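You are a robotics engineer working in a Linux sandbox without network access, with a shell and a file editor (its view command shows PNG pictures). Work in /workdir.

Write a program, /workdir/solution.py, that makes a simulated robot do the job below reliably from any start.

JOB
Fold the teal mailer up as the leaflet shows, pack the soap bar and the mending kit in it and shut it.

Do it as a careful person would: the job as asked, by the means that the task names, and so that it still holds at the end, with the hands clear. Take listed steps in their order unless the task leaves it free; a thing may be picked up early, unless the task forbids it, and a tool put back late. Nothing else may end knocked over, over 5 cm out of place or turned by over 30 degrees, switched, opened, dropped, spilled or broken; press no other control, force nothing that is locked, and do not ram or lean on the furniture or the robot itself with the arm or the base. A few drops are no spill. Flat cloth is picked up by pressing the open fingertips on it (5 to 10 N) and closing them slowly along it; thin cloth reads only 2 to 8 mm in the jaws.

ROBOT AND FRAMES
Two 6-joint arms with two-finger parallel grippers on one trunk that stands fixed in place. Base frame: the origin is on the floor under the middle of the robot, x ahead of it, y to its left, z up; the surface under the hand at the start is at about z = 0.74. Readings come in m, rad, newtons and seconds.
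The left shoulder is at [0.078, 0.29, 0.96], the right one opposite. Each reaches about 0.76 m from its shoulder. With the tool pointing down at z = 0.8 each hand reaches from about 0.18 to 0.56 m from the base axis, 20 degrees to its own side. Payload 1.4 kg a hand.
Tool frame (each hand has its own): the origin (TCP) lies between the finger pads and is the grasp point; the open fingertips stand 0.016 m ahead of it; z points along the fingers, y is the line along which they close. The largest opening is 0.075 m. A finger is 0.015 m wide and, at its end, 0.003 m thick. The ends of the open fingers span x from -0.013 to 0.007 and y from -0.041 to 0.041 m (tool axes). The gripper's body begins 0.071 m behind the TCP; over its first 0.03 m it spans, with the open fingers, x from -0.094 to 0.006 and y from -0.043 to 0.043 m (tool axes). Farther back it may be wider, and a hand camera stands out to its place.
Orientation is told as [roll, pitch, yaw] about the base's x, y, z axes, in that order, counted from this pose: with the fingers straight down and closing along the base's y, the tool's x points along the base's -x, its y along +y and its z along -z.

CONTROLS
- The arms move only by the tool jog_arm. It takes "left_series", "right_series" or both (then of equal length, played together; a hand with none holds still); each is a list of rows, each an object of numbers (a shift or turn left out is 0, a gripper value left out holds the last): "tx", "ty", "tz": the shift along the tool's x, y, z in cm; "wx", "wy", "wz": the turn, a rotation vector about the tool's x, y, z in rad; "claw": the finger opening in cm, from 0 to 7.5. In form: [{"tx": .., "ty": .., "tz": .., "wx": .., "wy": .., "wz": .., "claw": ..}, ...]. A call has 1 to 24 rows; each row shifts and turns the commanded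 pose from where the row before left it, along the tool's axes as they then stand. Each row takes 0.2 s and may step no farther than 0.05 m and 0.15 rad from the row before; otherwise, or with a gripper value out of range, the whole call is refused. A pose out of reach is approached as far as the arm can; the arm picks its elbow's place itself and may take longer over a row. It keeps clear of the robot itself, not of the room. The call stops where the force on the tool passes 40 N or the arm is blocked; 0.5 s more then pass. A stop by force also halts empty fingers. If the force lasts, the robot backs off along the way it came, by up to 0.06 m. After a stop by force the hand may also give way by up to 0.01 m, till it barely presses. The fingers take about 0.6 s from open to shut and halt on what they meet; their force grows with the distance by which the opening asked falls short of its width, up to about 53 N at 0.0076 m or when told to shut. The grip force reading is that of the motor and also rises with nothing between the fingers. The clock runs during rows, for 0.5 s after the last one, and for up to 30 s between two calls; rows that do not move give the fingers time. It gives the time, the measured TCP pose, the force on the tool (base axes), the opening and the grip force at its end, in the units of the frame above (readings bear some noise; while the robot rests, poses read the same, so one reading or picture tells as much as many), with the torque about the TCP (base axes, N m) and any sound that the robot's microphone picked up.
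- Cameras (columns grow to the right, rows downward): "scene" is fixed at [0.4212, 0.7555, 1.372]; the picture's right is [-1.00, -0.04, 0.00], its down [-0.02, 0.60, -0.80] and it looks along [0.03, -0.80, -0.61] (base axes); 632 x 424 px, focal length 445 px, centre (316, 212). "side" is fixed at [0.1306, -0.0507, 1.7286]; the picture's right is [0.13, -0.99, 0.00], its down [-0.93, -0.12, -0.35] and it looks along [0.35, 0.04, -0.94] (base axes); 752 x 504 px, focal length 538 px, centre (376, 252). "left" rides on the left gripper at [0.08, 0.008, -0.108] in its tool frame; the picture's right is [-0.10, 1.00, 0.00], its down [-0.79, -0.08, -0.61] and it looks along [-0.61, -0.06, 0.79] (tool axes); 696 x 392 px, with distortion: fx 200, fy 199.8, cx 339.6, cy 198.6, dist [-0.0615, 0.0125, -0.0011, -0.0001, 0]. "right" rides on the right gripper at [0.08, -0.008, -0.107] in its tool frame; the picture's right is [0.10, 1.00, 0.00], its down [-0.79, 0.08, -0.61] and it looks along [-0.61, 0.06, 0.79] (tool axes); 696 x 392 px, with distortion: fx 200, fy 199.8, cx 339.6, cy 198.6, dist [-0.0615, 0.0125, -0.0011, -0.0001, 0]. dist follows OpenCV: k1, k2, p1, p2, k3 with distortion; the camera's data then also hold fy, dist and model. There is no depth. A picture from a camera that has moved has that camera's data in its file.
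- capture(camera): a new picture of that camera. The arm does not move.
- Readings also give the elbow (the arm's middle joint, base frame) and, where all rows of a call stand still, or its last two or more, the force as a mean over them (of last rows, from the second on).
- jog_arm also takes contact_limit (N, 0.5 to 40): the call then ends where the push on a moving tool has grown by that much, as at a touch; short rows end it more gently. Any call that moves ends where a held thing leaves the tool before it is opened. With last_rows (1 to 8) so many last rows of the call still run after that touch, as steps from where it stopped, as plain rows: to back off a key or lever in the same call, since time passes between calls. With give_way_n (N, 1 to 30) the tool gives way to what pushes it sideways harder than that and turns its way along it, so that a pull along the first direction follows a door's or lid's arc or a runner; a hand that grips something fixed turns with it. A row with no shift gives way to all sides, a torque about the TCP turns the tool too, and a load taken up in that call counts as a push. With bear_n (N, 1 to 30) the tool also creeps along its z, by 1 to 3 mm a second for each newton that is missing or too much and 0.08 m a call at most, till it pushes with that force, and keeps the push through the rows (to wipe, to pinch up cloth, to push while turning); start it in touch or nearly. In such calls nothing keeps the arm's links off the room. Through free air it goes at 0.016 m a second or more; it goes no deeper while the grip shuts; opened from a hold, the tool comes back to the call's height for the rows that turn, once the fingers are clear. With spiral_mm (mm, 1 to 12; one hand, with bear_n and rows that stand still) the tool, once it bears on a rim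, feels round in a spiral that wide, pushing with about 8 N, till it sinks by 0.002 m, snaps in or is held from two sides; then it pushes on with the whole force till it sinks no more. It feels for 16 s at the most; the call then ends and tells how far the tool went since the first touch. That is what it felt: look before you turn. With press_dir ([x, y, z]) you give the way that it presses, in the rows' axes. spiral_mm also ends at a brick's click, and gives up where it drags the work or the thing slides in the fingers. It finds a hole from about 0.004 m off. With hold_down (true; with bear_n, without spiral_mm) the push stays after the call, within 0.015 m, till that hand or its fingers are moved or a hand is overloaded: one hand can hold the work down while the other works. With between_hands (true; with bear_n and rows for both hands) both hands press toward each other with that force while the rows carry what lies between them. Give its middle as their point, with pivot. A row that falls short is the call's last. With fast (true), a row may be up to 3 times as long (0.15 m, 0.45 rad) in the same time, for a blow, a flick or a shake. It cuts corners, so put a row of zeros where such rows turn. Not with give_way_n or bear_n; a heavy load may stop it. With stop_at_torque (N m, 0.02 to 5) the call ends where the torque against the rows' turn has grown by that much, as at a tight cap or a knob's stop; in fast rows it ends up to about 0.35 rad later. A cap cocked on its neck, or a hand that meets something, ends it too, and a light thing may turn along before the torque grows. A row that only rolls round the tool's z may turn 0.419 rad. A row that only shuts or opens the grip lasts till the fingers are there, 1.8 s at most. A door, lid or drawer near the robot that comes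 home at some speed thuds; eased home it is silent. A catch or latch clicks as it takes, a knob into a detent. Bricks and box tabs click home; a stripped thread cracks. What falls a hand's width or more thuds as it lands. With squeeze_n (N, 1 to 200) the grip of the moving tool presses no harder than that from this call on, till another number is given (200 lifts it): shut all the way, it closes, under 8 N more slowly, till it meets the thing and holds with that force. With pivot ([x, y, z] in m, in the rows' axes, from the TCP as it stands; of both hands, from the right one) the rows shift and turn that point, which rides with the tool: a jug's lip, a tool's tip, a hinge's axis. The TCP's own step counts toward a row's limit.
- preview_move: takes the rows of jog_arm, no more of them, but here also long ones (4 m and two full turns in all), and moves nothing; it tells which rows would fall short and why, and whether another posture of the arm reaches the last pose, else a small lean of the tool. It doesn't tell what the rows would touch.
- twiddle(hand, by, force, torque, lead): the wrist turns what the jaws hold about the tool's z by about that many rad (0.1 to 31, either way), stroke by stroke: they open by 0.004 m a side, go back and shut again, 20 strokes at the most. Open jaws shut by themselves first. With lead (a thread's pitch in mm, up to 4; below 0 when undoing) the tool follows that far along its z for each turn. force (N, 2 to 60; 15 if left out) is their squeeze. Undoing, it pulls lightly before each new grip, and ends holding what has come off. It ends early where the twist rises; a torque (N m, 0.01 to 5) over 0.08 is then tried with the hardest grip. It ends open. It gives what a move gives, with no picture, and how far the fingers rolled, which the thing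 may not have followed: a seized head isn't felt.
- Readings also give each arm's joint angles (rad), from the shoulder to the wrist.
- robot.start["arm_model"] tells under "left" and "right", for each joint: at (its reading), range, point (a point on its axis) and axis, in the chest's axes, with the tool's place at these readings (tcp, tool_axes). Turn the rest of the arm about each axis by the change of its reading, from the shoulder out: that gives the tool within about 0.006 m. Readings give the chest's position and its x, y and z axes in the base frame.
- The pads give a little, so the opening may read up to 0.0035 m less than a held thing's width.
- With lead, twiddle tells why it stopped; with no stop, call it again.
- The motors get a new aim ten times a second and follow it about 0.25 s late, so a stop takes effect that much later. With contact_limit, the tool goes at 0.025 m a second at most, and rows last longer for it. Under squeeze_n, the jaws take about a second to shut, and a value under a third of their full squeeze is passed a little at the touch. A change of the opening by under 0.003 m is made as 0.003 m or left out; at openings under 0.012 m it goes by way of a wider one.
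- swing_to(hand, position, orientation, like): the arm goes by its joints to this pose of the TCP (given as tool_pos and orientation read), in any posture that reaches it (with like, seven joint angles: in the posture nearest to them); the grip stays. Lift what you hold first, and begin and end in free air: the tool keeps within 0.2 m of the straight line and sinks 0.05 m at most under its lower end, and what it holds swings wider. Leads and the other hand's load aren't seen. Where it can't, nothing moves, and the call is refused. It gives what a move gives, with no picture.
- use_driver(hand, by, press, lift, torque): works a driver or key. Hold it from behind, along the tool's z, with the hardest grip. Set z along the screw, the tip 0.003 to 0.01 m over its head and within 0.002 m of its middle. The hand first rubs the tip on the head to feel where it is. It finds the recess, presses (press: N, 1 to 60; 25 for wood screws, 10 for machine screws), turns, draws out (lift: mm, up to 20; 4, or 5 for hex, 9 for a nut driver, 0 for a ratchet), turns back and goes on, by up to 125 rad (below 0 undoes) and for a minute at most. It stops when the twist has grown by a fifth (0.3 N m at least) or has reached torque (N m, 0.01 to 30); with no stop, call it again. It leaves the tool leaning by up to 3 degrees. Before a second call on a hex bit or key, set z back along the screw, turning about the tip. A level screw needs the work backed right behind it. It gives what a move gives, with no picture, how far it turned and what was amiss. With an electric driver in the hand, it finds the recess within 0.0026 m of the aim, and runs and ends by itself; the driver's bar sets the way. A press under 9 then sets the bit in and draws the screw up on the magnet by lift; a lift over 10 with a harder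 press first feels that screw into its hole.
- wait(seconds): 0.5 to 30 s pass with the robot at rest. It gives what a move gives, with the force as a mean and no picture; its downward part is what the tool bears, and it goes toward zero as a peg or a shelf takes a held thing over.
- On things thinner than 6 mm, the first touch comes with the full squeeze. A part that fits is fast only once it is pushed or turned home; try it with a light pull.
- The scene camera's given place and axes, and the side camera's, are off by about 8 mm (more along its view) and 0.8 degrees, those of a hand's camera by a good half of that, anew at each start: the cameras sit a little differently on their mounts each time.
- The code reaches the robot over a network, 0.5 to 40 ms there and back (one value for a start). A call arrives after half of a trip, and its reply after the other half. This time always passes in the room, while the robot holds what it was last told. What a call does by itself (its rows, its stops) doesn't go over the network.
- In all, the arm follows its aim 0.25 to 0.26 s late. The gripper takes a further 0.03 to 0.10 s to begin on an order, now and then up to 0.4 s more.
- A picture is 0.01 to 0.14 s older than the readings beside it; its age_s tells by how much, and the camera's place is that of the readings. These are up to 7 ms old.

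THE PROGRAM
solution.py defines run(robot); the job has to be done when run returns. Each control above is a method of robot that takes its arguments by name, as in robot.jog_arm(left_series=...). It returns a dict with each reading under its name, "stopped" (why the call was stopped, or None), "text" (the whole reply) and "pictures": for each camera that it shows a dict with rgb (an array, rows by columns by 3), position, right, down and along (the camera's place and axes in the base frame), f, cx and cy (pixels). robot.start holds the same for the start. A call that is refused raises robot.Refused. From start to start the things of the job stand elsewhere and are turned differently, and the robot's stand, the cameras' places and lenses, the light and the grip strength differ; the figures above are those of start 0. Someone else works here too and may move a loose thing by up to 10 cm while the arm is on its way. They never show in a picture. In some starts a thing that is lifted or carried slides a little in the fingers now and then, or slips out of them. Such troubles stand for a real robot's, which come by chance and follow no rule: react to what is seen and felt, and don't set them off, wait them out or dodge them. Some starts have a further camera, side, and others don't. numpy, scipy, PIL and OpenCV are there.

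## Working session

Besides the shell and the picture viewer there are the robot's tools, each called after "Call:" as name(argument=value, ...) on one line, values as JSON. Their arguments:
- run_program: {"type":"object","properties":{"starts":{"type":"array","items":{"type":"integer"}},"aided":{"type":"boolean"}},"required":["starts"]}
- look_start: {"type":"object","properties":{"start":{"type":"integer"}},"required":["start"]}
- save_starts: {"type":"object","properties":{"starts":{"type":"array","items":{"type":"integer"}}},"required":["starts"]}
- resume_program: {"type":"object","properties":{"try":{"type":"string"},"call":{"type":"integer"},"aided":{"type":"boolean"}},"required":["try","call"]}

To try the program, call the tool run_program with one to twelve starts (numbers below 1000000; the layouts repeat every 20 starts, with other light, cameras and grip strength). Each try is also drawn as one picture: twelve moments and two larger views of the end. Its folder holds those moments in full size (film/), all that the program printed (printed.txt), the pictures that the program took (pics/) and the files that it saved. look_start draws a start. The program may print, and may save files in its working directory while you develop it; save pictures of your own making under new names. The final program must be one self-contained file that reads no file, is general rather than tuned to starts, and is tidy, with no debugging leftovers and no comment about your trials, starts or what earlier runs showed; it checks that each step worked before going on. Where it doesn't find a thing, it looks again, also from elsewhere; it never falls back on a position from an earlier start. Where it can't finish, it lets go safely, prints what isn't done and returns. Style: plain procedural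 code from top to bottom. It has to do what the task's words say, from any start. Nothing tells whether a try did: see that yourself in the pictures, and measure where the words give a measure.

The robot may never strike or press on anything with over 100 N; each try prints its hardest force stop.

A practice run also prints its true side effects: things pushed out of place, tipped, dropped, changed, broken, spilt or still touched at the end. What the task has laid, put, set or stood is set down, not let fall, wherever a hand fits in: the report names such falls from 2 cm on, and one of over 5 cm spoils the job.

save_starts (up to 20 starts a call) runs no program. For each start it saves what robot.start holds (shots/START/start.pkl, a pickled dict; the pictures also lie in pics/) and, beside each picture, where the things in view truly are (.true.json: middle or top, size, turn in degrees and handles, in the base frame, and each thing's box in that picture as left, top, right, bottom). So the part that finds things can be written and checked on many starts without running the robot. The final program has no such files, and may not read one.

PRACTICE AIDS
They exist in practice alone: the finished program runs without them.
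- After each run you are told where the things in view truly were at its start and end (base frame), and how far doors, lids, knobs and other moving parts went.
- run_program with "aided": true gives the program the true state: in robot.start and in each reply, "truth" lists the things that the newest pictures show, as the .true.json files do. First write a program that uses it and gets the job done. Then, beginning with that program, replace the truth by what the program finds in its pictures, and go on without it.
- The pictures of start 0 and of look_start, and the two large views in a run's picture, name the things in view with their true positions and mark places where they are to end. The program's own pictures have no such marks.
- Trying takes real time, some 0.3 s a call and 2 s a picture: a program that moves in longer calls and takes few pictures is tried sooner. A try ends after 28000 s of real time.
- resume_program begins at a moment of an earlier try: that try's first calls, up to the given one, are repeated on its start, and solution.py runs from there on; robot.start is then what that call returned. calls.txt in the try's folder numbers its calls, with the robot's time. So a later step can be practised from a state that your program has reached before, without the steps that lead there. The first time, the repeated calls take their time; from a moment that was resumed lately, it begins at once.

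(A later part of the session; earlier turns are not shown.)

View /workdir/v/sides.png

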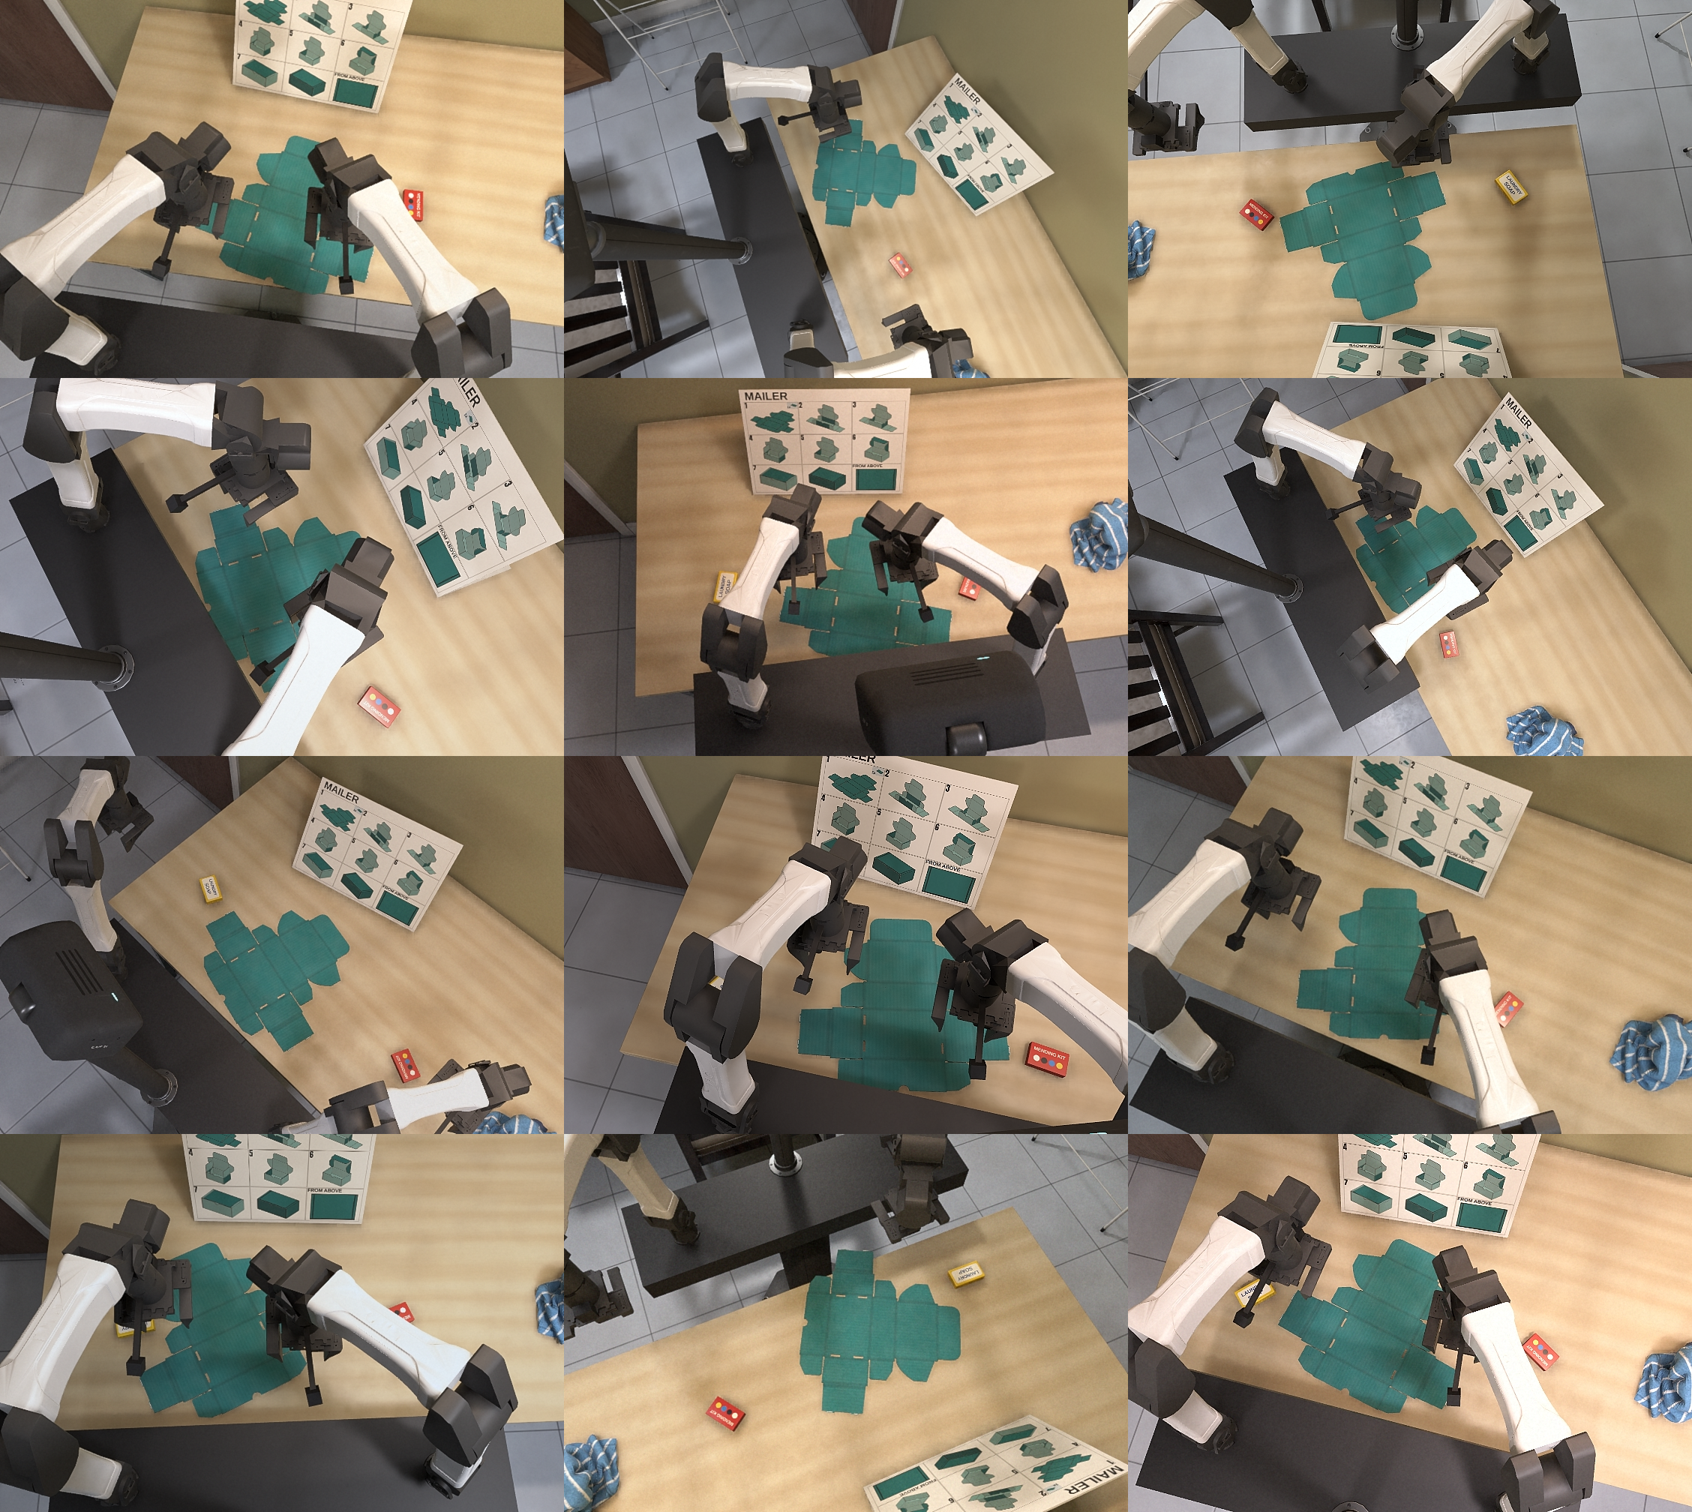

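View /workdir/v/leaf.png

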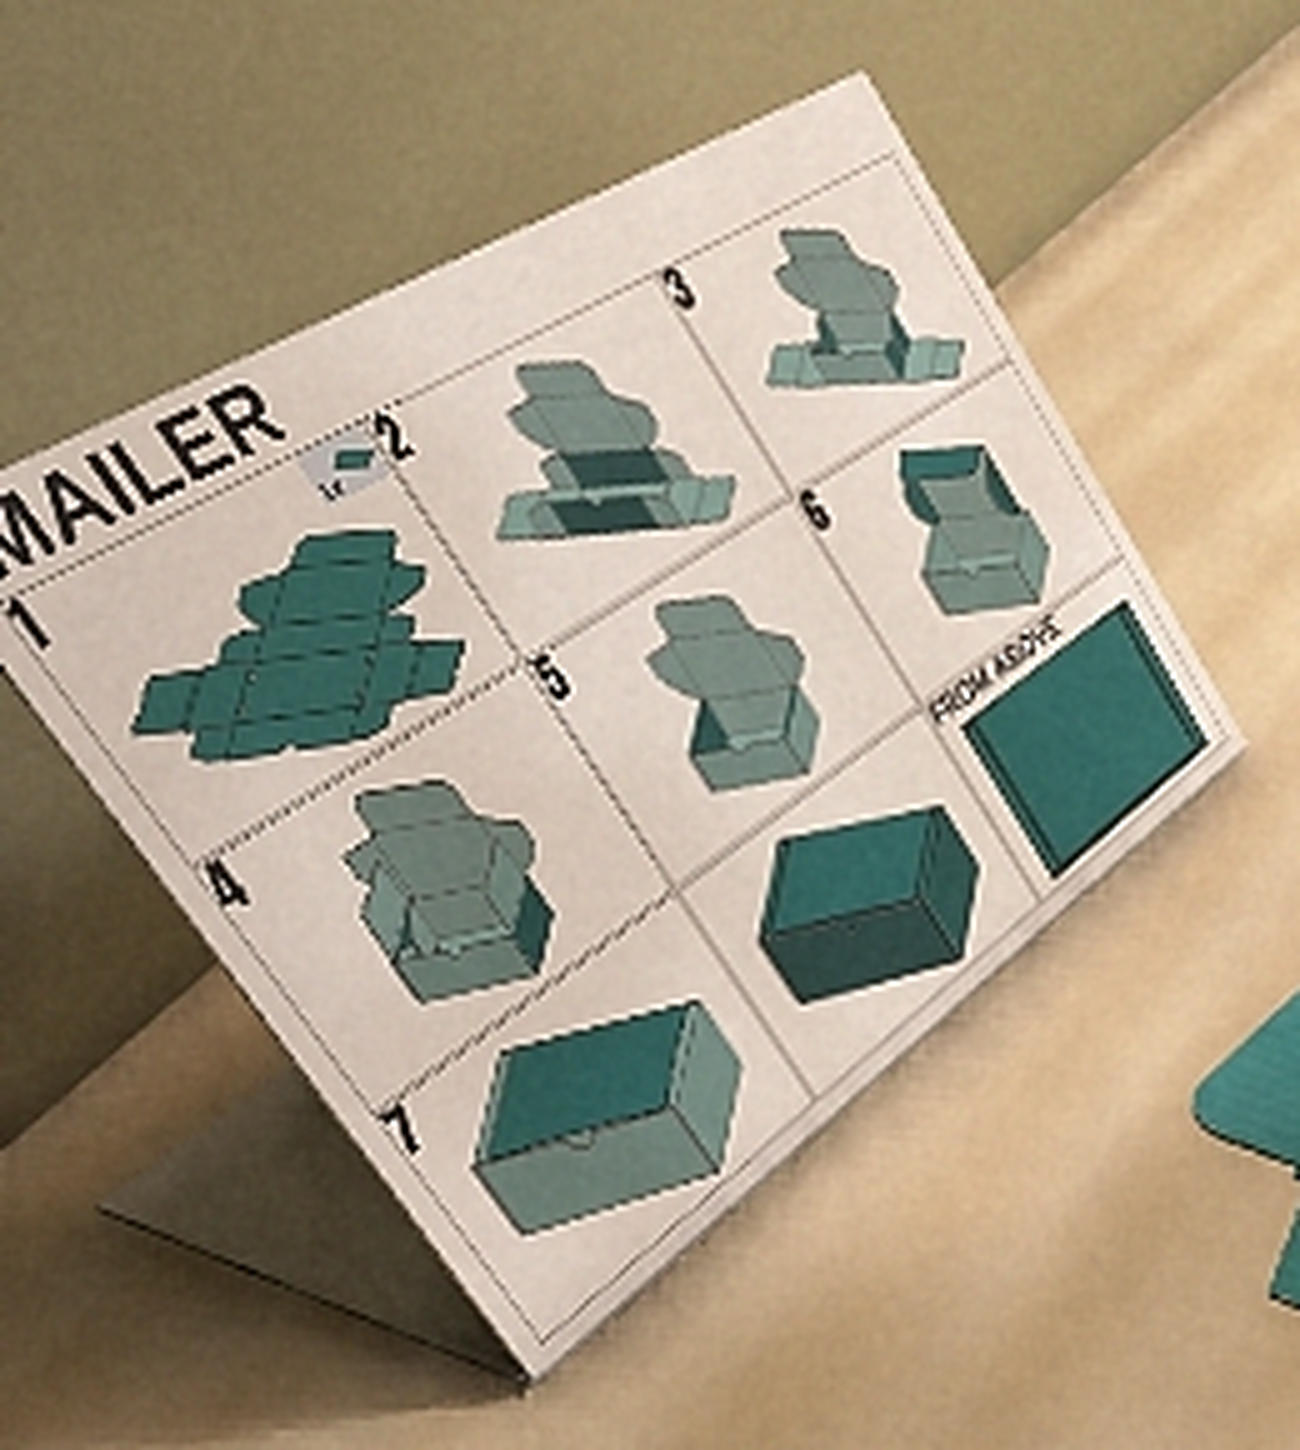

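```bash
cd /workdir; cat > /tmp/g.py <<'E'
import json,glob,pickle,numpy as np,collections
acc=collections.defaultdict(lambda: collections.defaultdict(list))
for s in range(20):
    T={}
    for f in glob.glob(f'shots/{s}/pics/*.true.json'):
        for t in json.load(open(f))['things']: T[t['name']]=t
    c=np.array(T['teal mailer']['centre'])
    a=np.radians(T['teal mailer']['yaw']+90)
    if 'teal mailer left inner wall' in T and 'teal mailer right inner wall' in T:
        d=np.array(T['teal mailer left inner wall']['handles'][0])-T['teal mailer right inner wall']['handles'][0]
        a=np.arctan2(d[1],d[0])-np.pi/2
    R=np.array([[np.cos(a),np.sin(a),0],[-np.sin(a),np.cos(a),0],[0,0,1]])
    for n,t in T.items():
        if not n.startswith('teal'): continue
        for k in ['centre','pivot','top']:
            if k in t: acc[n][k].append(R@(np.array(t[k])-c))
        for i,h in enumerate(t.get('handles',[])): acc[n]['h%d'%i].append(R@(np.array(h)-c))
        if 'axis' in t: acc[n]['axis'].append(R@t['axis']/1000)
        if 'now' in t: acc[n]['now'].append(np.array([t['now']]+t['shut_open'])/1000)
for n in sorted(acc):
    print(n,{k:(np.round(np.mean(v,0)*1000,1).tolist()) for k,v in acc[n].items()},len(list(acc[n].values())[0]))
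print([t for t in json.load(open('shots/10/pics/000_side.true.json'))['things']])
E
python3 /tmp/g.py; pip list 2>/dev/null; python3 -c "import mujoco" ; which gcc g++ clang; python3 -c "import cv2,scipy,numpy;print(cv2.__version__,scipy.__version__,numpy.__version__)"; python3 -c "import matplotlib"
```

```text
teal mailer {'centre': [0.0, 0.0, 0.0]} 20
teal mailer back wall {'centre': [85.7, -0.2, 0.0], 'pivot': [54.1, -0.1, 0.0], 'axis': [0.0, -1.0, 0.0], 'now': [0.0, 90.0, 0.0]} 13
teal mailer front wall {'centre': [-85.2, -0.2, 0.0], 'pivot': [-54.0, -0.1, 0.0], 'axis': [-0.0, 1.0, 0.0], 'now': [0.0, 90.0, 0.0]} 15
teal mailer inside {'top': [4.1, -0.2, 2.0]} 20
teal mailer left back ear {'centre': [84.1, 108.7, 0.0], 'pivot': [86.2, 84.9, 0.0], 'h0': [80.3, 126.9, 0.0], 'axis': [1.0, -0.0, 0.0], 'now': [0.0, 90.0, 0.0]} 16
teal mailer left front ear {'centre': [-84.2, 108.6, 0.0], 'pivot': [-86.2, 84.7, 0.0], 'h0': [-80.3, 126.8, 0.0], 'axis': [1.0, 0.0, 0.0], 'now': [0.0, 90.0, 0.0]} 17
teal mailer left inner wall {'centre': [-0.1, 188.9, 0.0], 'pivot': [-0.0, 158.0, 0.0], 'h0': [-0.2, 212.2, 0.0], 'axis': [1.0, -0.0, 0.0], 'now': [0.0, 90.0, 0.0]} 20
teal mailer left lid wing {'centre': [169.6, 100.1, 0.0], 'pivot': [167.8, 77.0, 0.0], 'h0': [180.0, 123.1, 0.0], 'axis': [1.0, -0.0, 0.0], 'now': [0.0, 90.0, 0.0]} 11
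teal mailer left outer wall {'centre': [0.1, 119.8, 0.0], 'pivot': [0.0, 88.1, 0.0], 'axis': [1.0, -0.0, 0.0], 'now': [0.0, 90.0, 0.0]} 19
teal mailer left wall top {'centre': [-0.1, 154.8, 0.0], 'pivot': [0.0, 151.2, 0.0], 'axis': [1.0, -0.0, 0.0], 'now': [0.0, 90.0, 0.0]} 19
teal mailer lid {'centre': [169.5, 0.4, 0.0], 'pivot': [116.9, 0.4, 0.0], 'axis': [0.0, -1.0, 0.0], 'now': [0.0, 90.0, 0.0]} 3
teal mailer right back ear {'centre': [84.3, -108.7, 0.0], 'pivot': [86.3, -84.9, 0.0], 'h0': [80.4, -126.9, 0.0], 'axis': [-1.0, -0.0, 0.0], 'now': [0.0, 90.0, 0.0]} 10
teal mailer right front ear {'centre': [-84.2, -108.9, 0.0], 'pivot': [-86.1, -85.0, 0.0], 'h0': [-80.1, -127.1, 0.0], 'axis': [-1.0, 0.0, 0.0], 'now': [0.0, 90.0, 0.0]} 15
teal mailer right inner wall {'centre': [0.0, -189.2, 0.0], 'pivot': [-0.1, -158.2, 0.0], 'h0': [0.0, -212.6, 0.0], 'axis': [-1.0, 0.0, 0.0], 'now': [0.0, 90.0, 0.0]} 16
teal mailer right lid wing {'centre': [170.0, -99.9, 0.0], 'pivot': [167.9, -76.8, 0.0], 'h0': [180.6, -122.8, 0.0], 'axis': [-1.0, -0.0, 0.0], 'now': [0.0, 90.0, 0.0]} 4
teal mailer right outer wall {'centre': [0.2, -120.2, 0.0], 'pivot': [0.2, -88.4, 0.0], 'axis': [-1.0, 0.0, 0.0], 'now': [0.0, 90.0, 0.0]} 15
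teal mailer right wall top {'centre': [-0.0, -155.0, 0.0], 'pivot': [0.0, -151.6, 0.0], 'axis': [-1.0, 0.0, 0.0], 'now': [0.0, 90.0, 0.0]} 14
teal mailer tuck flap {'centre': [249.6, 1.3, 0.0], 'pivot': [222.3, 1.5, 0.0], 'h0': [269.7, 1.8, 0.0], 'axis': [0.0, -1.0, 0.0], 'now': [0.0, 90.0, 0.0]} 1
[{'name': 'teal mailer', 'centre': [0.4, -0.009, 0.741], 'size': [0.176, 0.108, 0.003], 'yaw': -28.0, 'tilt': 0, 'foot_top_z': [0.74, 0.743], 'box': [347, 212, 412, 302]}, {'name': 'soap bar', 'centre': [0.391, 0.327, 0.749], 'size': [0.085, 0.05, 0.019], 'yaw': -91.0, 'tilt': 0, 'foot_top_z': [0.74, 0.759], 'box': [511, 169, 562, 207]}, {'name': 'teal mailer inside', 'top': [0.402, -0.005, 0.743], 'size': [0.132, 0.081], 'yaw': -28.0}, {'name': 'mending kit', 'centre': [0.493, -0.361, 0.749], 'size': [0.078, 0.048, 0.018], 'yaw': -144.0, 'tilt': 0, 'foot_top_z': [0.74, 0.758], 'box': [188, 349, 243, 397]}, {'name': 'teal mailer left back ear', 'centre': [0.343, 0.116, 0.741], 'handles': [[0.325, 0.121, 0.741]], 'moves': 'turns', 'axis': [0.46, 0.89, 0.0], 'pivot': [0.365, 0.107, 0.741], 'now': 0.0, 'shut_open': [90.0, 0.0], 'box': [413, 194, 443, 219]}, {'name': 'teal mailer left wall top', 'centre': [0.263, 0.063, 0.741], 'moves': 'turns', 'axis': [0.46, 0.89, 0.0], 'pivot': [0.266, 0.061, 0.741], 'now': -0.0, 'shut_open': [90.0, 0.0], 'box': [361, 180, 412, 187]}, {'name': 'teal mailer left inner wall', 'centre': [0.233, 0.078, 0.741], 'handles': [[0.212, 0.089, 0.741]], 'moves': 'turns', 'axis': [0.46, 0.89, 0.0], 'pivot': [0.26, 0.064, 0.741], 'now': -0.0, 'shut_open': [90.0, 0.0], 'box': [361, 153, 413, 184]}, {'name': 'teal mailer left lid wing', 'centre': [0.39, 0.188, 0.741], 'handles': [[0.374, 0.208, 0.741]], 'moves': 'turns', 'axis': [0.46, 0.89, 0.0], 'pivot': [0.41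, 0.175, 0.741], 'now': 0.0, 'shut_open': [90.0, 0.0], 'box': [445, 200, 495, 226]}, {'name': 'teal mailer left outer wall', 'centre': [0.294, 0.047, 0.741], 'moves': 'turns', 'axis': [0.46, 0.89, 0.0], 'pivot': [0.322, 0.032, 0.741], 'now': -0.0, 'shut_open': [90.0, 0.0], 'box': [356, 183, 414, 215]}, {'name': 'teal mailer back wall', 'centre': [0.44, 0.067, 0.741], 'moves': 'turns', 'axis': [0.89, -0.46, 0.0], 'pivot': [0.425, 0.039, 0.741], 'now': -0.0, 'shut_open': [90.0, 0.0], 'box': [406, 217, 445, 304]}, {'name': 'teal mailer lid', 'centre': [0.479, 0.141, 0.741], 'moves': 'turns', 'axis': [0.89, -0.46, 0.0], 'pivot': [0.454, 0.095, 0.741], 'now': -0.0, 'shut_open': [90.0, 0.0], 'box': [441, 223, 499, 304]}, {'name': 'teal mailer left front ear', 'centre': [0.265, -0.033, 0.741], 'handles': [[0.251, -0.021, 0.741]], 'moves': 'turns', 'axis': [0.46, 0.89, 0.0], 'pivot': [0.285, -0.046, 0.741], 'now': -0.0, 'shut_open': [90.0, 0.0], 'box': [325, 189, 357, 213]}, {'name': 'teal mailer tuck flap', 'centre': [0.516, 0.212, 0.741], 'handles': [[0.525, 0.23, 0.741]], 'moves': 'turns', 'axis': [0.89, -0.46, 0.0], 'pivot': [0.503, 0.188, 0.741], 'now': -0.0, 'shut_open': [90.0, 0.0], 'box': [498, 229, 529, 302]}, {'name': 'teal mailer front wall', 'centre': [0.361, -0.084, 0.741], 'moves': 'turns', 'axis': [-0.89, 0.46, 0.0], 'pivot': [0.375, -0.057, 0.741], 'now': 0.0, 'shut_open': [90.0, 0.0], 'box': [314, 211, 356, 297]}, {'name': 'teal mailer right back ear', 'centre': [0.536, 0.015, 0.741], 'handles': [[0.55, 0.004, 0.741]], 'moves': 'turns', 'axis': [-0.46, -0.89, 0.0], 'pivot': [0.515, 0.028, 0.741], 'now': 0.0, 'shut_open': [90.0, 0.0], 'box': [407, 300, 440, 329]}, {'name': 'teal mailer right lid wing', 'centre': [0.568, 0.095, 0.741], 'handles': [[0.593, 0.094, 0.741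]], 'moves': 'turns', 'axis': [-0.46, -0.89, 0.0], 'pivot': [0.546, 0.104, 0.741], 'now': 0.0, 'shut_open': [90.0, 0.0], 'box': [442, 299, 494, 331]}]
4.12.0 1.16.1 2.3.5which: no gcc in (/usr/local/sbin:/usr/local/bin:/usr/sbin:/usr/bin:/sbin:/bin)
which: no g++ in (/usr/local/sbin:/usr/local/bin:/usr/sbin:/usr/bin:/sbin:/bin)
which: no clang in (/usr/local/sbin:/usr/local/bin:/usr/sbin:/usr/bin:/sbin:/bin)
Traceback (most recent call last):
  File "<string>", line 1, in <module>
    import matplotlib
ModuleNotFoundError: No module named 'matplotlib'
```

```bash
cd /workdir; mkdir -p dev; cat > dev/util.py <<'E'
import json,glob,pickle,numpy as np,cv2
def truth(s):
    T={}
    for f in glob.glob(f'/workdir/shots/{s}/pics/*.true.json'):
        for t in json.load(open(f))['things']: T[t['name']]=t
    return T
def start(s): return pickle.load(open(f'/workdir/shots/{s}/start.pkl','rb'))
def proj(p,P):
    d=np.asarray(P)-p['position']
    x=d@p['right'];y=d@p['down'];z=d@p['along']
    x=x/z;y=y/z
    if 'dist' in p:
        k1,k2,p1,p2,k3=p['dist'];r2=x*x+y*y;g=1+k1*r2+k2*r2*r2+k3*r2**3
        x,y=x*g+2*p1*x*y+p2*(r2+2*x*x),y*g+p1*(r2+2*y*y)+2*p2*x*y
    return np.stack([p['f']*x+p['cx'],p.get('fy',p['f'])*y+p['cy']],-1)
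def mframe(T):
    c=np.array(T['teal mailer']['centre'])
    a=np.radians(T['teal mailer']['yaw']+90)
    if 'teal mailer left inner wall' in T and 'teal mailer right inner wall' in T:
        d=np.array(T['teal mailer left inner wall']['handles'][0])-T['teal mailer right inner wall']['handles'][0]
        a=np.arctan2(d[1],d[0])-np.pi/2
    return c,a
def rect(p,c,a,z=0.7425,res=0.0005,u=(-0.16,0.32),v=(-0.26,0.26)):
    U,V=np.meshgrid(np.arange(u[1],u[0],-res),np.arange(v[1],v[0],-res),indexing='ij')
    P=np.stack([c[0]+U*np.cos(a)-V*np.sin(a),c[1]+U*np.sin(a)+V*np.cos(a),0*U+z],-1)
    q=proj(p,P).astype(np.float32)
    return cv2.remap(p['rgb'],q[...,0],q[...,1],cv2.INTER_CUBIC)
E
cat > /tmp/r.py <<'E'
import sys; sys.path.insert(0,'/workdir/dev')
from util import *
ims=[]
for s,cam in [(9,'scene'),(2,'side')]:
    c,a=mframe(truth(s)); ims.append(rect(start(s)['pictures'][cam],c,a))
cv2.imwrite('v/rect.png',np.hstack(ims)[...,::-1])
E
python3 /tmp/r.py
```

```text
(no output)
```

View /workdir/v/rect.png

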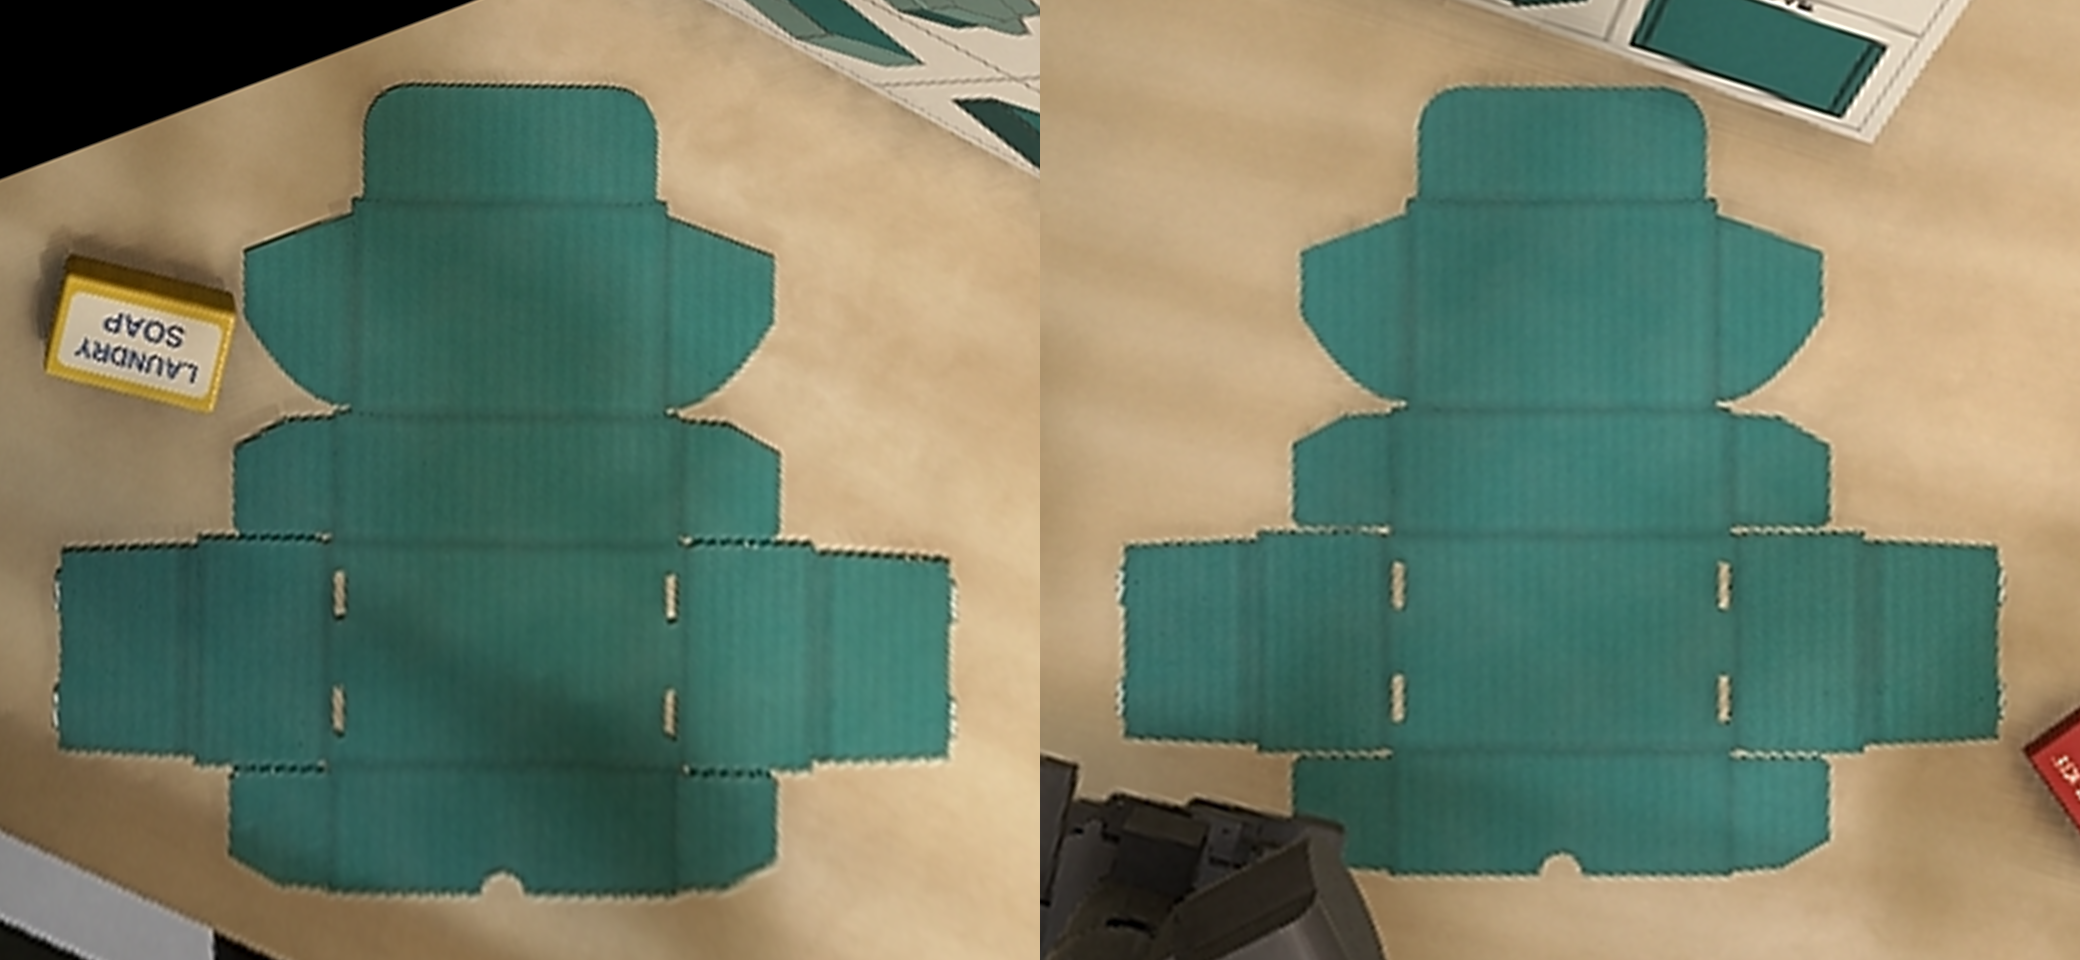

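```bash
cd /workdir; cat > solution.py <<'E'
import os, time, numpy as np
def run(robot):
    print(os.getcwd(), os.listdir('.'), os.path.exists('/workdir/dev/util.py'))
    print([k for k in robot.start])
    t=time.time()
    r=robot.jog_arm(left_series=[{"tz":2.0}]*4, right_series=[{"tz":2.0,"claw":0}]*4)
    print(time.time()-t); print(r['text']); print([k for k in r], list(r['pictures']))
    t=time.time()
    r=robot.jog_arm(left_series=[{"tx":-1.0}]*4)
    print(time.time()-t); print(r['text'])
    t=time.time()
    r=robot.jog_arm(left_series=[{"tx":1.0}]*4)
    print(time.time()-t); print(r['text'])
    t=time.time()
    r=robot.capture(camera='right')
    print(time.time()-t); print(r['text']); print([k for k in r], list(r['pictures']))
    print(r.get('truth'))
    r=robot.preview_move(left_series=[{"tx":-40.0},{"wx":1.0}])
    print(r)
    t=time.time()
    r=robot.jog_arm(right_series=[{"tz":3.0}]*6, contact_limit=5)
    print(time.time()-t); print(r['text'])
    r=robot.wait(seconds=1)
    print(r['text'])
    r=robot.jog_arm(right_series=[{"tz":-2.0}]*1)
    print(r['text'])
    r=robot.capture(camera='right')
    r=robot.capture(camera='scene')
E
```

```text
(no output)
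```

Call:
run_program(starts=[0], aided=true)

```text
start 0: the program ran to its end; ended at 12 s after 10 calls; force stops 0; side effects: none; picture: runs/002_start0/film.png
truly, at the start (base frame, m): teal mailer middle [0.369, -0.019, 0.741], turned -100.0 degrees; soap bar middle [0.449, 0.33, 0.749], turned 41.0 degrees; teal mailer inside top [0.373, -0.02, 0.743], turned -100.0 degrees; mending kit middle [0.491, -0.334, 0.749], turned -180.0 degrees; teal mailer right outer wall middle [0.347, -0.137, 0.741], turned to -0.0 degrees (shut 90.0, open 0.0); teal mailer right front ear middle [0.266, -0.111, 0.741], turned to -0.0 degrees (shut 90.0, open 0.0); teal mailer right wall top middle [0.341, -0.171, 0.741], turned to 0.0 degrees (shut 90.0, open 0.0); teal mailer right inner wall middle [0.335, -0.205, 0.741], turned to 0.0 degrees (shut 90.0, open 0.0); teal mailer left front ear middle [0.306, 0.103, 0.741], turned to -0.0 degrees (shut 90.0, open 0.0); teal mailer right back ear middle [0.432, -0.141, 0.741], turned to 0.0 degrees (shut 90.0, open 0.0); teal mailer front wall middle [0.285, -0.004, 0.741], turned to 0.0 degrees (shut 90.0, open 0.0); teal mailer left wall top middle [0.397, 0.133, 0.741], turned to 0.0 degrees (shut 90.0, open 0.0); teal mailer left outer wall middle [0.391, 0.099, 0.741], turned to -0.0 degrees (shut 90.0, open 0.0); teal mailer left inner wall middle [0.403, 0.167, 0.741], turned to 0.0 degrees (shut 90.0, open 0.0); teal mailer back wall middle [0.453, -0.035, 0.741], turned to -0.0 degrees (shut 90.0, open 0.0); teal mailer right lid wing middle [0.518, -0.148, 0.741], turned to 0.0 degrees (shut 90.0, open 0.0)
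truly, at the end (base frame, m): teal mailer middle [0.369, -0.019, 0.742], turned -100.0 degrees; soap bar middle [0.449, 0.33, 0.749], turned 41.0 degrees; teal mailer inside top [0.373, -0.02, 0.743], turned -100.0 degrees; mending kit middle [0.491, -0.334, 0.749], turned -180.0 degrees; teal mailer right outer wall middle [0.347, -0.137, 0.741], turned to -0.0 degrees (shut 90.0, open 0.0); teal mailer right front ear middle [0.266, -0.111, 0.742], turned to 0.0 degrees (shut 90.0, open 0.0); teal mailer right wall top middle [0.341, -0.171, 0.742], turned to 0.0 degrees (shut 90.0, open 0.0); teal mailer right inner wall middle [0.335, -0.205, 0.742], turned to -0.0 degrees (shut 90.0, open 0.0); teal mailer front wall middle [0.285, -0.004, 0.742], turned to 0.0 degrees (shut 90.0, open 0.0); teal mailer right back ear middle [0.432, -0.141, 0.742], turned to -0.0 degrees (shut 90.0, open 0.0); teal mailer left front ear middle [0.306, 0.103, 0.742], turned to -0.0 degrees (shut 90.0, open 0.0); teal mailer back wall middle [0.453, -0.035, 0.742], turned to -0.0 degrees (shut 90.0, open 0.0); teal mailer left wall top middle [0.397, 0.133, 0.742], turned to -0.0 degrees (shut 90.0, open 0.0); teal mailer left outer wall middle [0.391, 0.099, 0.742], turned to -0.0 degrees (shut 90.0, open 0.0); teal mailer left inner wall middle [0.403, 0.167, 0.742], turned to -0.0 degrees (shut 90.0, open 0.0); teal mailer right lid wing middle [0.518, -0.148, 0.741], turned to 0.0 degrees (shut 90.0, open 0.0)
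truly, parts that move: teal mailer right outer wall turns from 90 (shut) to 0 (open) degrees: -0 at the start, -0 to -0 on the way, -0 at the end; teal mailer right front ear turns from 90 (shut) to 0 (open) degrees: -0 at the start, -0 to -0 on the way, 0 at the end; teal mailer right wall top turns from 90 (shut) to 0 (open) degrees: 0 at the start, 0 to 0 on the way, 0 at the end; teal mailer right inner wall turns from 90 (shut) to 0 (open) degrees: 0 at the start, 0 to 0 on the way, -0 at the end; teal mailer left front ear turns from 90 (shut) to 0 (open) degrees: -0 at the start, -0 to -0 on the way, -0 at the end; teal mailer right back ear turns from 90 (shut) to 0 (open) degrees: 0 at the start, 0 to 0 on the way, -0 at the end; teal mailer front wall turns from 90 (shut) to 0 (open) degrees: 0 at the start, 0 to 0 on the way, 0 at the end; teal mailer left wall top turns from 90 (shut) to 0 (open) degrees: 0 at the start, 0 to 0 on the way, -0 at the end
 10.0
left_tool_pos: [0.3012, 0.1457, 0.8921]
left_orientation: [-0.004, 0.011, -0.002]
left_wrist_force: [-0.2, -0.3, 0.6]
left_ft_torque: [-0.02, -0.01, 0.01]
left_opening: 0.075
left_grip_force: 0.0
left_joint angles: [0.492, 0.26, 0.0, 1.887, 1.002, 1.564, 0.49]
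left_elbow: [0.1381, 0.2579, 1.2151]
right_tool_pos: [0.3108, -0.119, 0.7598]
right_orientation: [0.018, -0.009, 0.003]
right_wrist_force: [0.5, -0.6, 0.4]
right_ft_torque: [-0.01, 0.01, 0.02]
right_opening: 0.0
right_grip_force: 40.5
right_joint angles: [0.546, 0.583, 0.0, 2.023, 0.52, 1.56, 0.543]
right_elbow: [0.2009, -0.214, 1.1809]
right joints allow a turn about the tool's z of: [1.571, -2.793]
chest position: [-0.0001, 0.0002, 0.96]
chest axes: [[1.0, 0.0, 0.0], [0.0, 1.0, 0.0], [0.0, 0.0, 1.0]]
stopped in row 5 (right hand): the force on the tool changed by as much as was asked; the commanded pose now lies on the row's line, as far along as the tool got
time: 11.5
left_tool_pos: [0.3012, 0.1457, 0.8921]
left_orientation: [-0.004, 0.011, -0.002]
left_wrist_force: [0.4, 0.2, 0.3]
left_mean force: [0.06, 0.08, 0.22]
left_ft_torque: [-0.01, 0.01, -0.04]
left_opening: 0.075
left_grip_force: 0.1
left_joint angles: [0.492, 0.26, 0.0, 1.887, 1.002, 1.564, 0.49]
left_elbow: [0.1381, 0.2579, 1.2151]
right_tool_pos: [0.3108, -0.1189, 0.7598]
right_orientation: [0.018, -0.009, 0.003]
right_wrist_force: [0.2, -0.6, 0.0]
right_mean force: [-0.27, 0.11, 0.76]
right_ft_torque: [0.01, -0.06, 0.03]
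right_opening: 0.0
right_grip_force: 40.4
right_joint angles: [0.546, 0.583, 0.0, 2.023, 0.52, 1.56, 0.543]
right_elbow: [0.2009, -0.214, 1.1809]
chest position: [-0.0001, 0.0002, 0.96]
chest axes: [[1.0, 0.0, 0.0], [0.0, 1.0, 0.0], [0.0, 0.0, 1.0]]
time: 12.3
left_tool_pos: [0.3012, 0.1457, 0.8921]
left_orientation: [-0.004, 0.011, -0.002]
left_wrist_force: [0.7, 0.3, -0.4]
left_ft_torque: [0.0, 0.02, 0.0]
left_opening: 0.075
left_grip_force: 0.0
left_joint angles: [0.492, 0.26, 0.0, 1.887, 1.002, 1.564, 0.49]
left_elbow: [0.1381, 0.2579, 1.2151]
right_tool_pos: [0.3054, -0.1218, 0.7742]
right_orientation: [0.009, 0.007, 0.005]
right_wrist_force: [0.7, 0.0, -2.4]
right_ft_torque: [0.0, -0.06, 0.06]
right_opening: 0.0
right_grip_force: 41.2
right_joint angles: [0.546, 0.541, 0.0, 2.021, 0.581, 1.56, 0.543]
right_elbow: [0.1929, -0.2189, 1.186]
right joints allow a turn about the tool's z of: [1.571, -2.793]
chest position: [-0.0001, 0.0002, 0.96]
chest axes: [[1.0, 0.0, 0.0], [0.0, 1.0, 0.0], [0.0, 0.0, 1.0]]
```

```bash
cd /workdir; ls -R runs/002_start0; cat runs/002_start0/calls.txt | cut -c1-250; grep -v -E "elbow|chest|joint angles|torque|grip_force" runs/002_start0/printed.txt | cut -c1-700 | head -70
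```

```text
runs/002_start0:
calls.txt
film
film.png
pics
printed.txt
solution.py

runs/002_start0/film:
00_0s.png
01_0s.png
02_10s.png
03_10s.png
04_10s.png
05_10s.png
06_12s.png
07_12s.png
08_12s.png
09_12s.png
10_12s.png
11_12s.png

runs/002_start0/pics:
000_left.json
000_left.png
000_right.json
000_right.png
000_scene.json
000_scene.png
000_side.json
000_side.png
004_right.json
004_right.png
010_right.json
010_right.png
011_scene.json
011_scene.png
1 1.4 s jog_arm
2 2.8 s jog_arm
3 4.1 s jog_arm
4 4.1 s capture
5 4.2 s preview_move
6 10.0 s jog_arm
7 11.5 s wait
8 12.3 s jog_arm
9 12.3 s capture
10 12.4 s capture
/workdir/runs/002_start0 ['.link', 'solution.py', 'printed.txt', 'pics'] True
1.5826354026794434
time: 1.4
left_tool_pos: [0.301, 0.1432, 0.8989]
left_orientation: [-0.014, -0.009, 0.0]
left_wrist_force: [-0.4, -0.1, 1.1]
left_opening: 0.075
right_tool_pos: [0.31, -0.1214, 0.8779]
right_orientation: [0.018, -0.011, 0.003]
right_wrist_force: [0.0, 0.8, 1.1]
right_opening: 0.0
left joints allow a turn about the tool's z of: [2.618, -1.571]
right joints allow a turn about the tool's z of: [1.571, -2.793]
1.5481863021850586
time: 2.8
left_tool_pos: [0.3375, 0.1441, 0.8942]
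left_orientation: [-0.009, -0.003, 0.0]
left_wrist_force: [-4.2, 1.4, -1.4]
left_opening: 0.075
right_tool_pos: [0.3099, -0.1214, 0.8778]
right_orientation: [0.018, -0.011, 0.003]
right_wrist_force: [0.6, -0.7, 1.6]
right_opening: 0.0
left joints allow a turn about the tool's z of: [2.618, -1.571]
1.6004440784454346
time: 4.1
left_tool_pos: [0.3021, 0.1453, 0.8918]
left_orientation: [-0.004, 0.011, -0.002]
left_wrist_force: [3.3, -1.7, 0.7]
left_opening: 0.075
right_tool_pos: [0.3098, -0.1215, 0.8777]
right_orientation: [0.018, -0.009, 0.003]
right_wrist_force: [0.6, -0.6, 1.9]
right_opening: 0.0
left joints allow a turn about the tool's z of: [2.618, -1.571]
1.1331920623779297
taken
['stopped', 'text', 'taken', 'truth', 'pictures'] ['right']
[{'name': 'teal mailer', 'centre': [0.369, -0.019, 0.741], 'size': [0.176, 0.108, 0.003], 'yaw': -100.0, 'tilt': 0, 'foot_top_z': [0.74, 0.743]}, {'name': 'soap bar', 'centre': [0.449, 0.33, 0.749], 'size': [0.085, 0.05, 0.019], 'yaw': 41.0, 'tilt': 0, 'foot_top_z': [0.74, 0.759]}, {'name': 'teal mailer inside', 'top': [0.373, -0.02, 0.743], 'size': [0.132, 0.081], 'yaw': -100.0}, {'name': 'mending kit', 'centre': [0.491, -0.334, 0.749], 'size': [0.078, 0.048, 0.018], 'yaw': -180.0, 'tilt': 0, 'foot_top_z': [0.74, 0.758]}, {'name': 'teal mailer right outer wall', 'centre': [0.347, -0.137, 0.741], 'moves': 'turns', 'axis': [-0.98, 0.18, 0.0], 'pivot': [0.353, -0.106, 0.741], 'now': -0.0, 'shu
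{'stopped': None, 'text': 'left hand would fall short: row 1, 2 (row 1: joint 4 at its end (1 is at the shoulder); short by 0.206 m and 0.0 rad; no clear posture reaches the last pose from here)', 'left hand would fall short': 'row 1, 2 (row 1: joint 4 at its end (1 is at the shoulder); short by 0.206 m and 0.0 rad; no clear posture reaches the last pose from here)', 'truth': [{'name': 'teal mailer', 'centre': [0.369, -0.019, 0.741], 'size': [0.176, 0.108, 0.003], 'yaw': -100.0, 'tilt': 0, 'foot_top_z': [0.74, 0.743]}, {'name': 'soap bar', 'centre': [0.449, 0.33, 0.749], 'size': [0.085, 0.05, 0.019], 'yaw': 41.0, 'tilt': 0, 'foot_top_z': [0.74, 0.759]}, {'name': 'teal mailer inside', 'top': 
7.063718318939209
time: 10.0
left_tool_pos: [0.3012, 0.1457, 0.8921]
left_orientation: [-0.004, 0.011, -0.002]
left_wrist_force: [-0.2, -0.3, 0.6]
left_opening: 0.075
right_tool_pos: [0.3108, -0.119, 0.7598]
right_orientation: [0.018, -0.009, 0.003]
right_wrist_force: [0.5, -0.6, 0.4]
right_opening: 0.0
right joints allow a turn about the tool's z of: [1.571, -2.793]
stopped in row 5 (right hand): the force on the tool changed by as much as was asked; the commanded pose now lies on the row's line, as far along as the tool got
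time: 11.5
left_tool_pos: [0.3012, 0.1457, 0.8921]
left_orientation: [-0.004, 0.011, -0.002]
left_wrist_force: [0.4, 0.2, 0.3]
left_mean force: [0.06, 0.08, 0.22]
left_opening: 0.075
right_tool_pos: [0.3108, -0.1189, 0.7598]
right_orientation: [0.018, -0.009, 0.003]
right_wrist_force: [0.2, -0.6, 0.0]
right_mean force: [-0.27, 0.11, 0.76]
right_opening: 0.0
time: 12.3
left_tool_pos: [0.3012, 0.1457, 0.8921]
left_orientation: [-0.004, 0.011, -0.002]
left_wrist_force: [0.7, 0.3, -0.4]
left_opening: 0.075
right_tool_pos: [0.3054, -0.1218, 0.7742]
right_orientation: [0.009, 0.007, 0.005]
```

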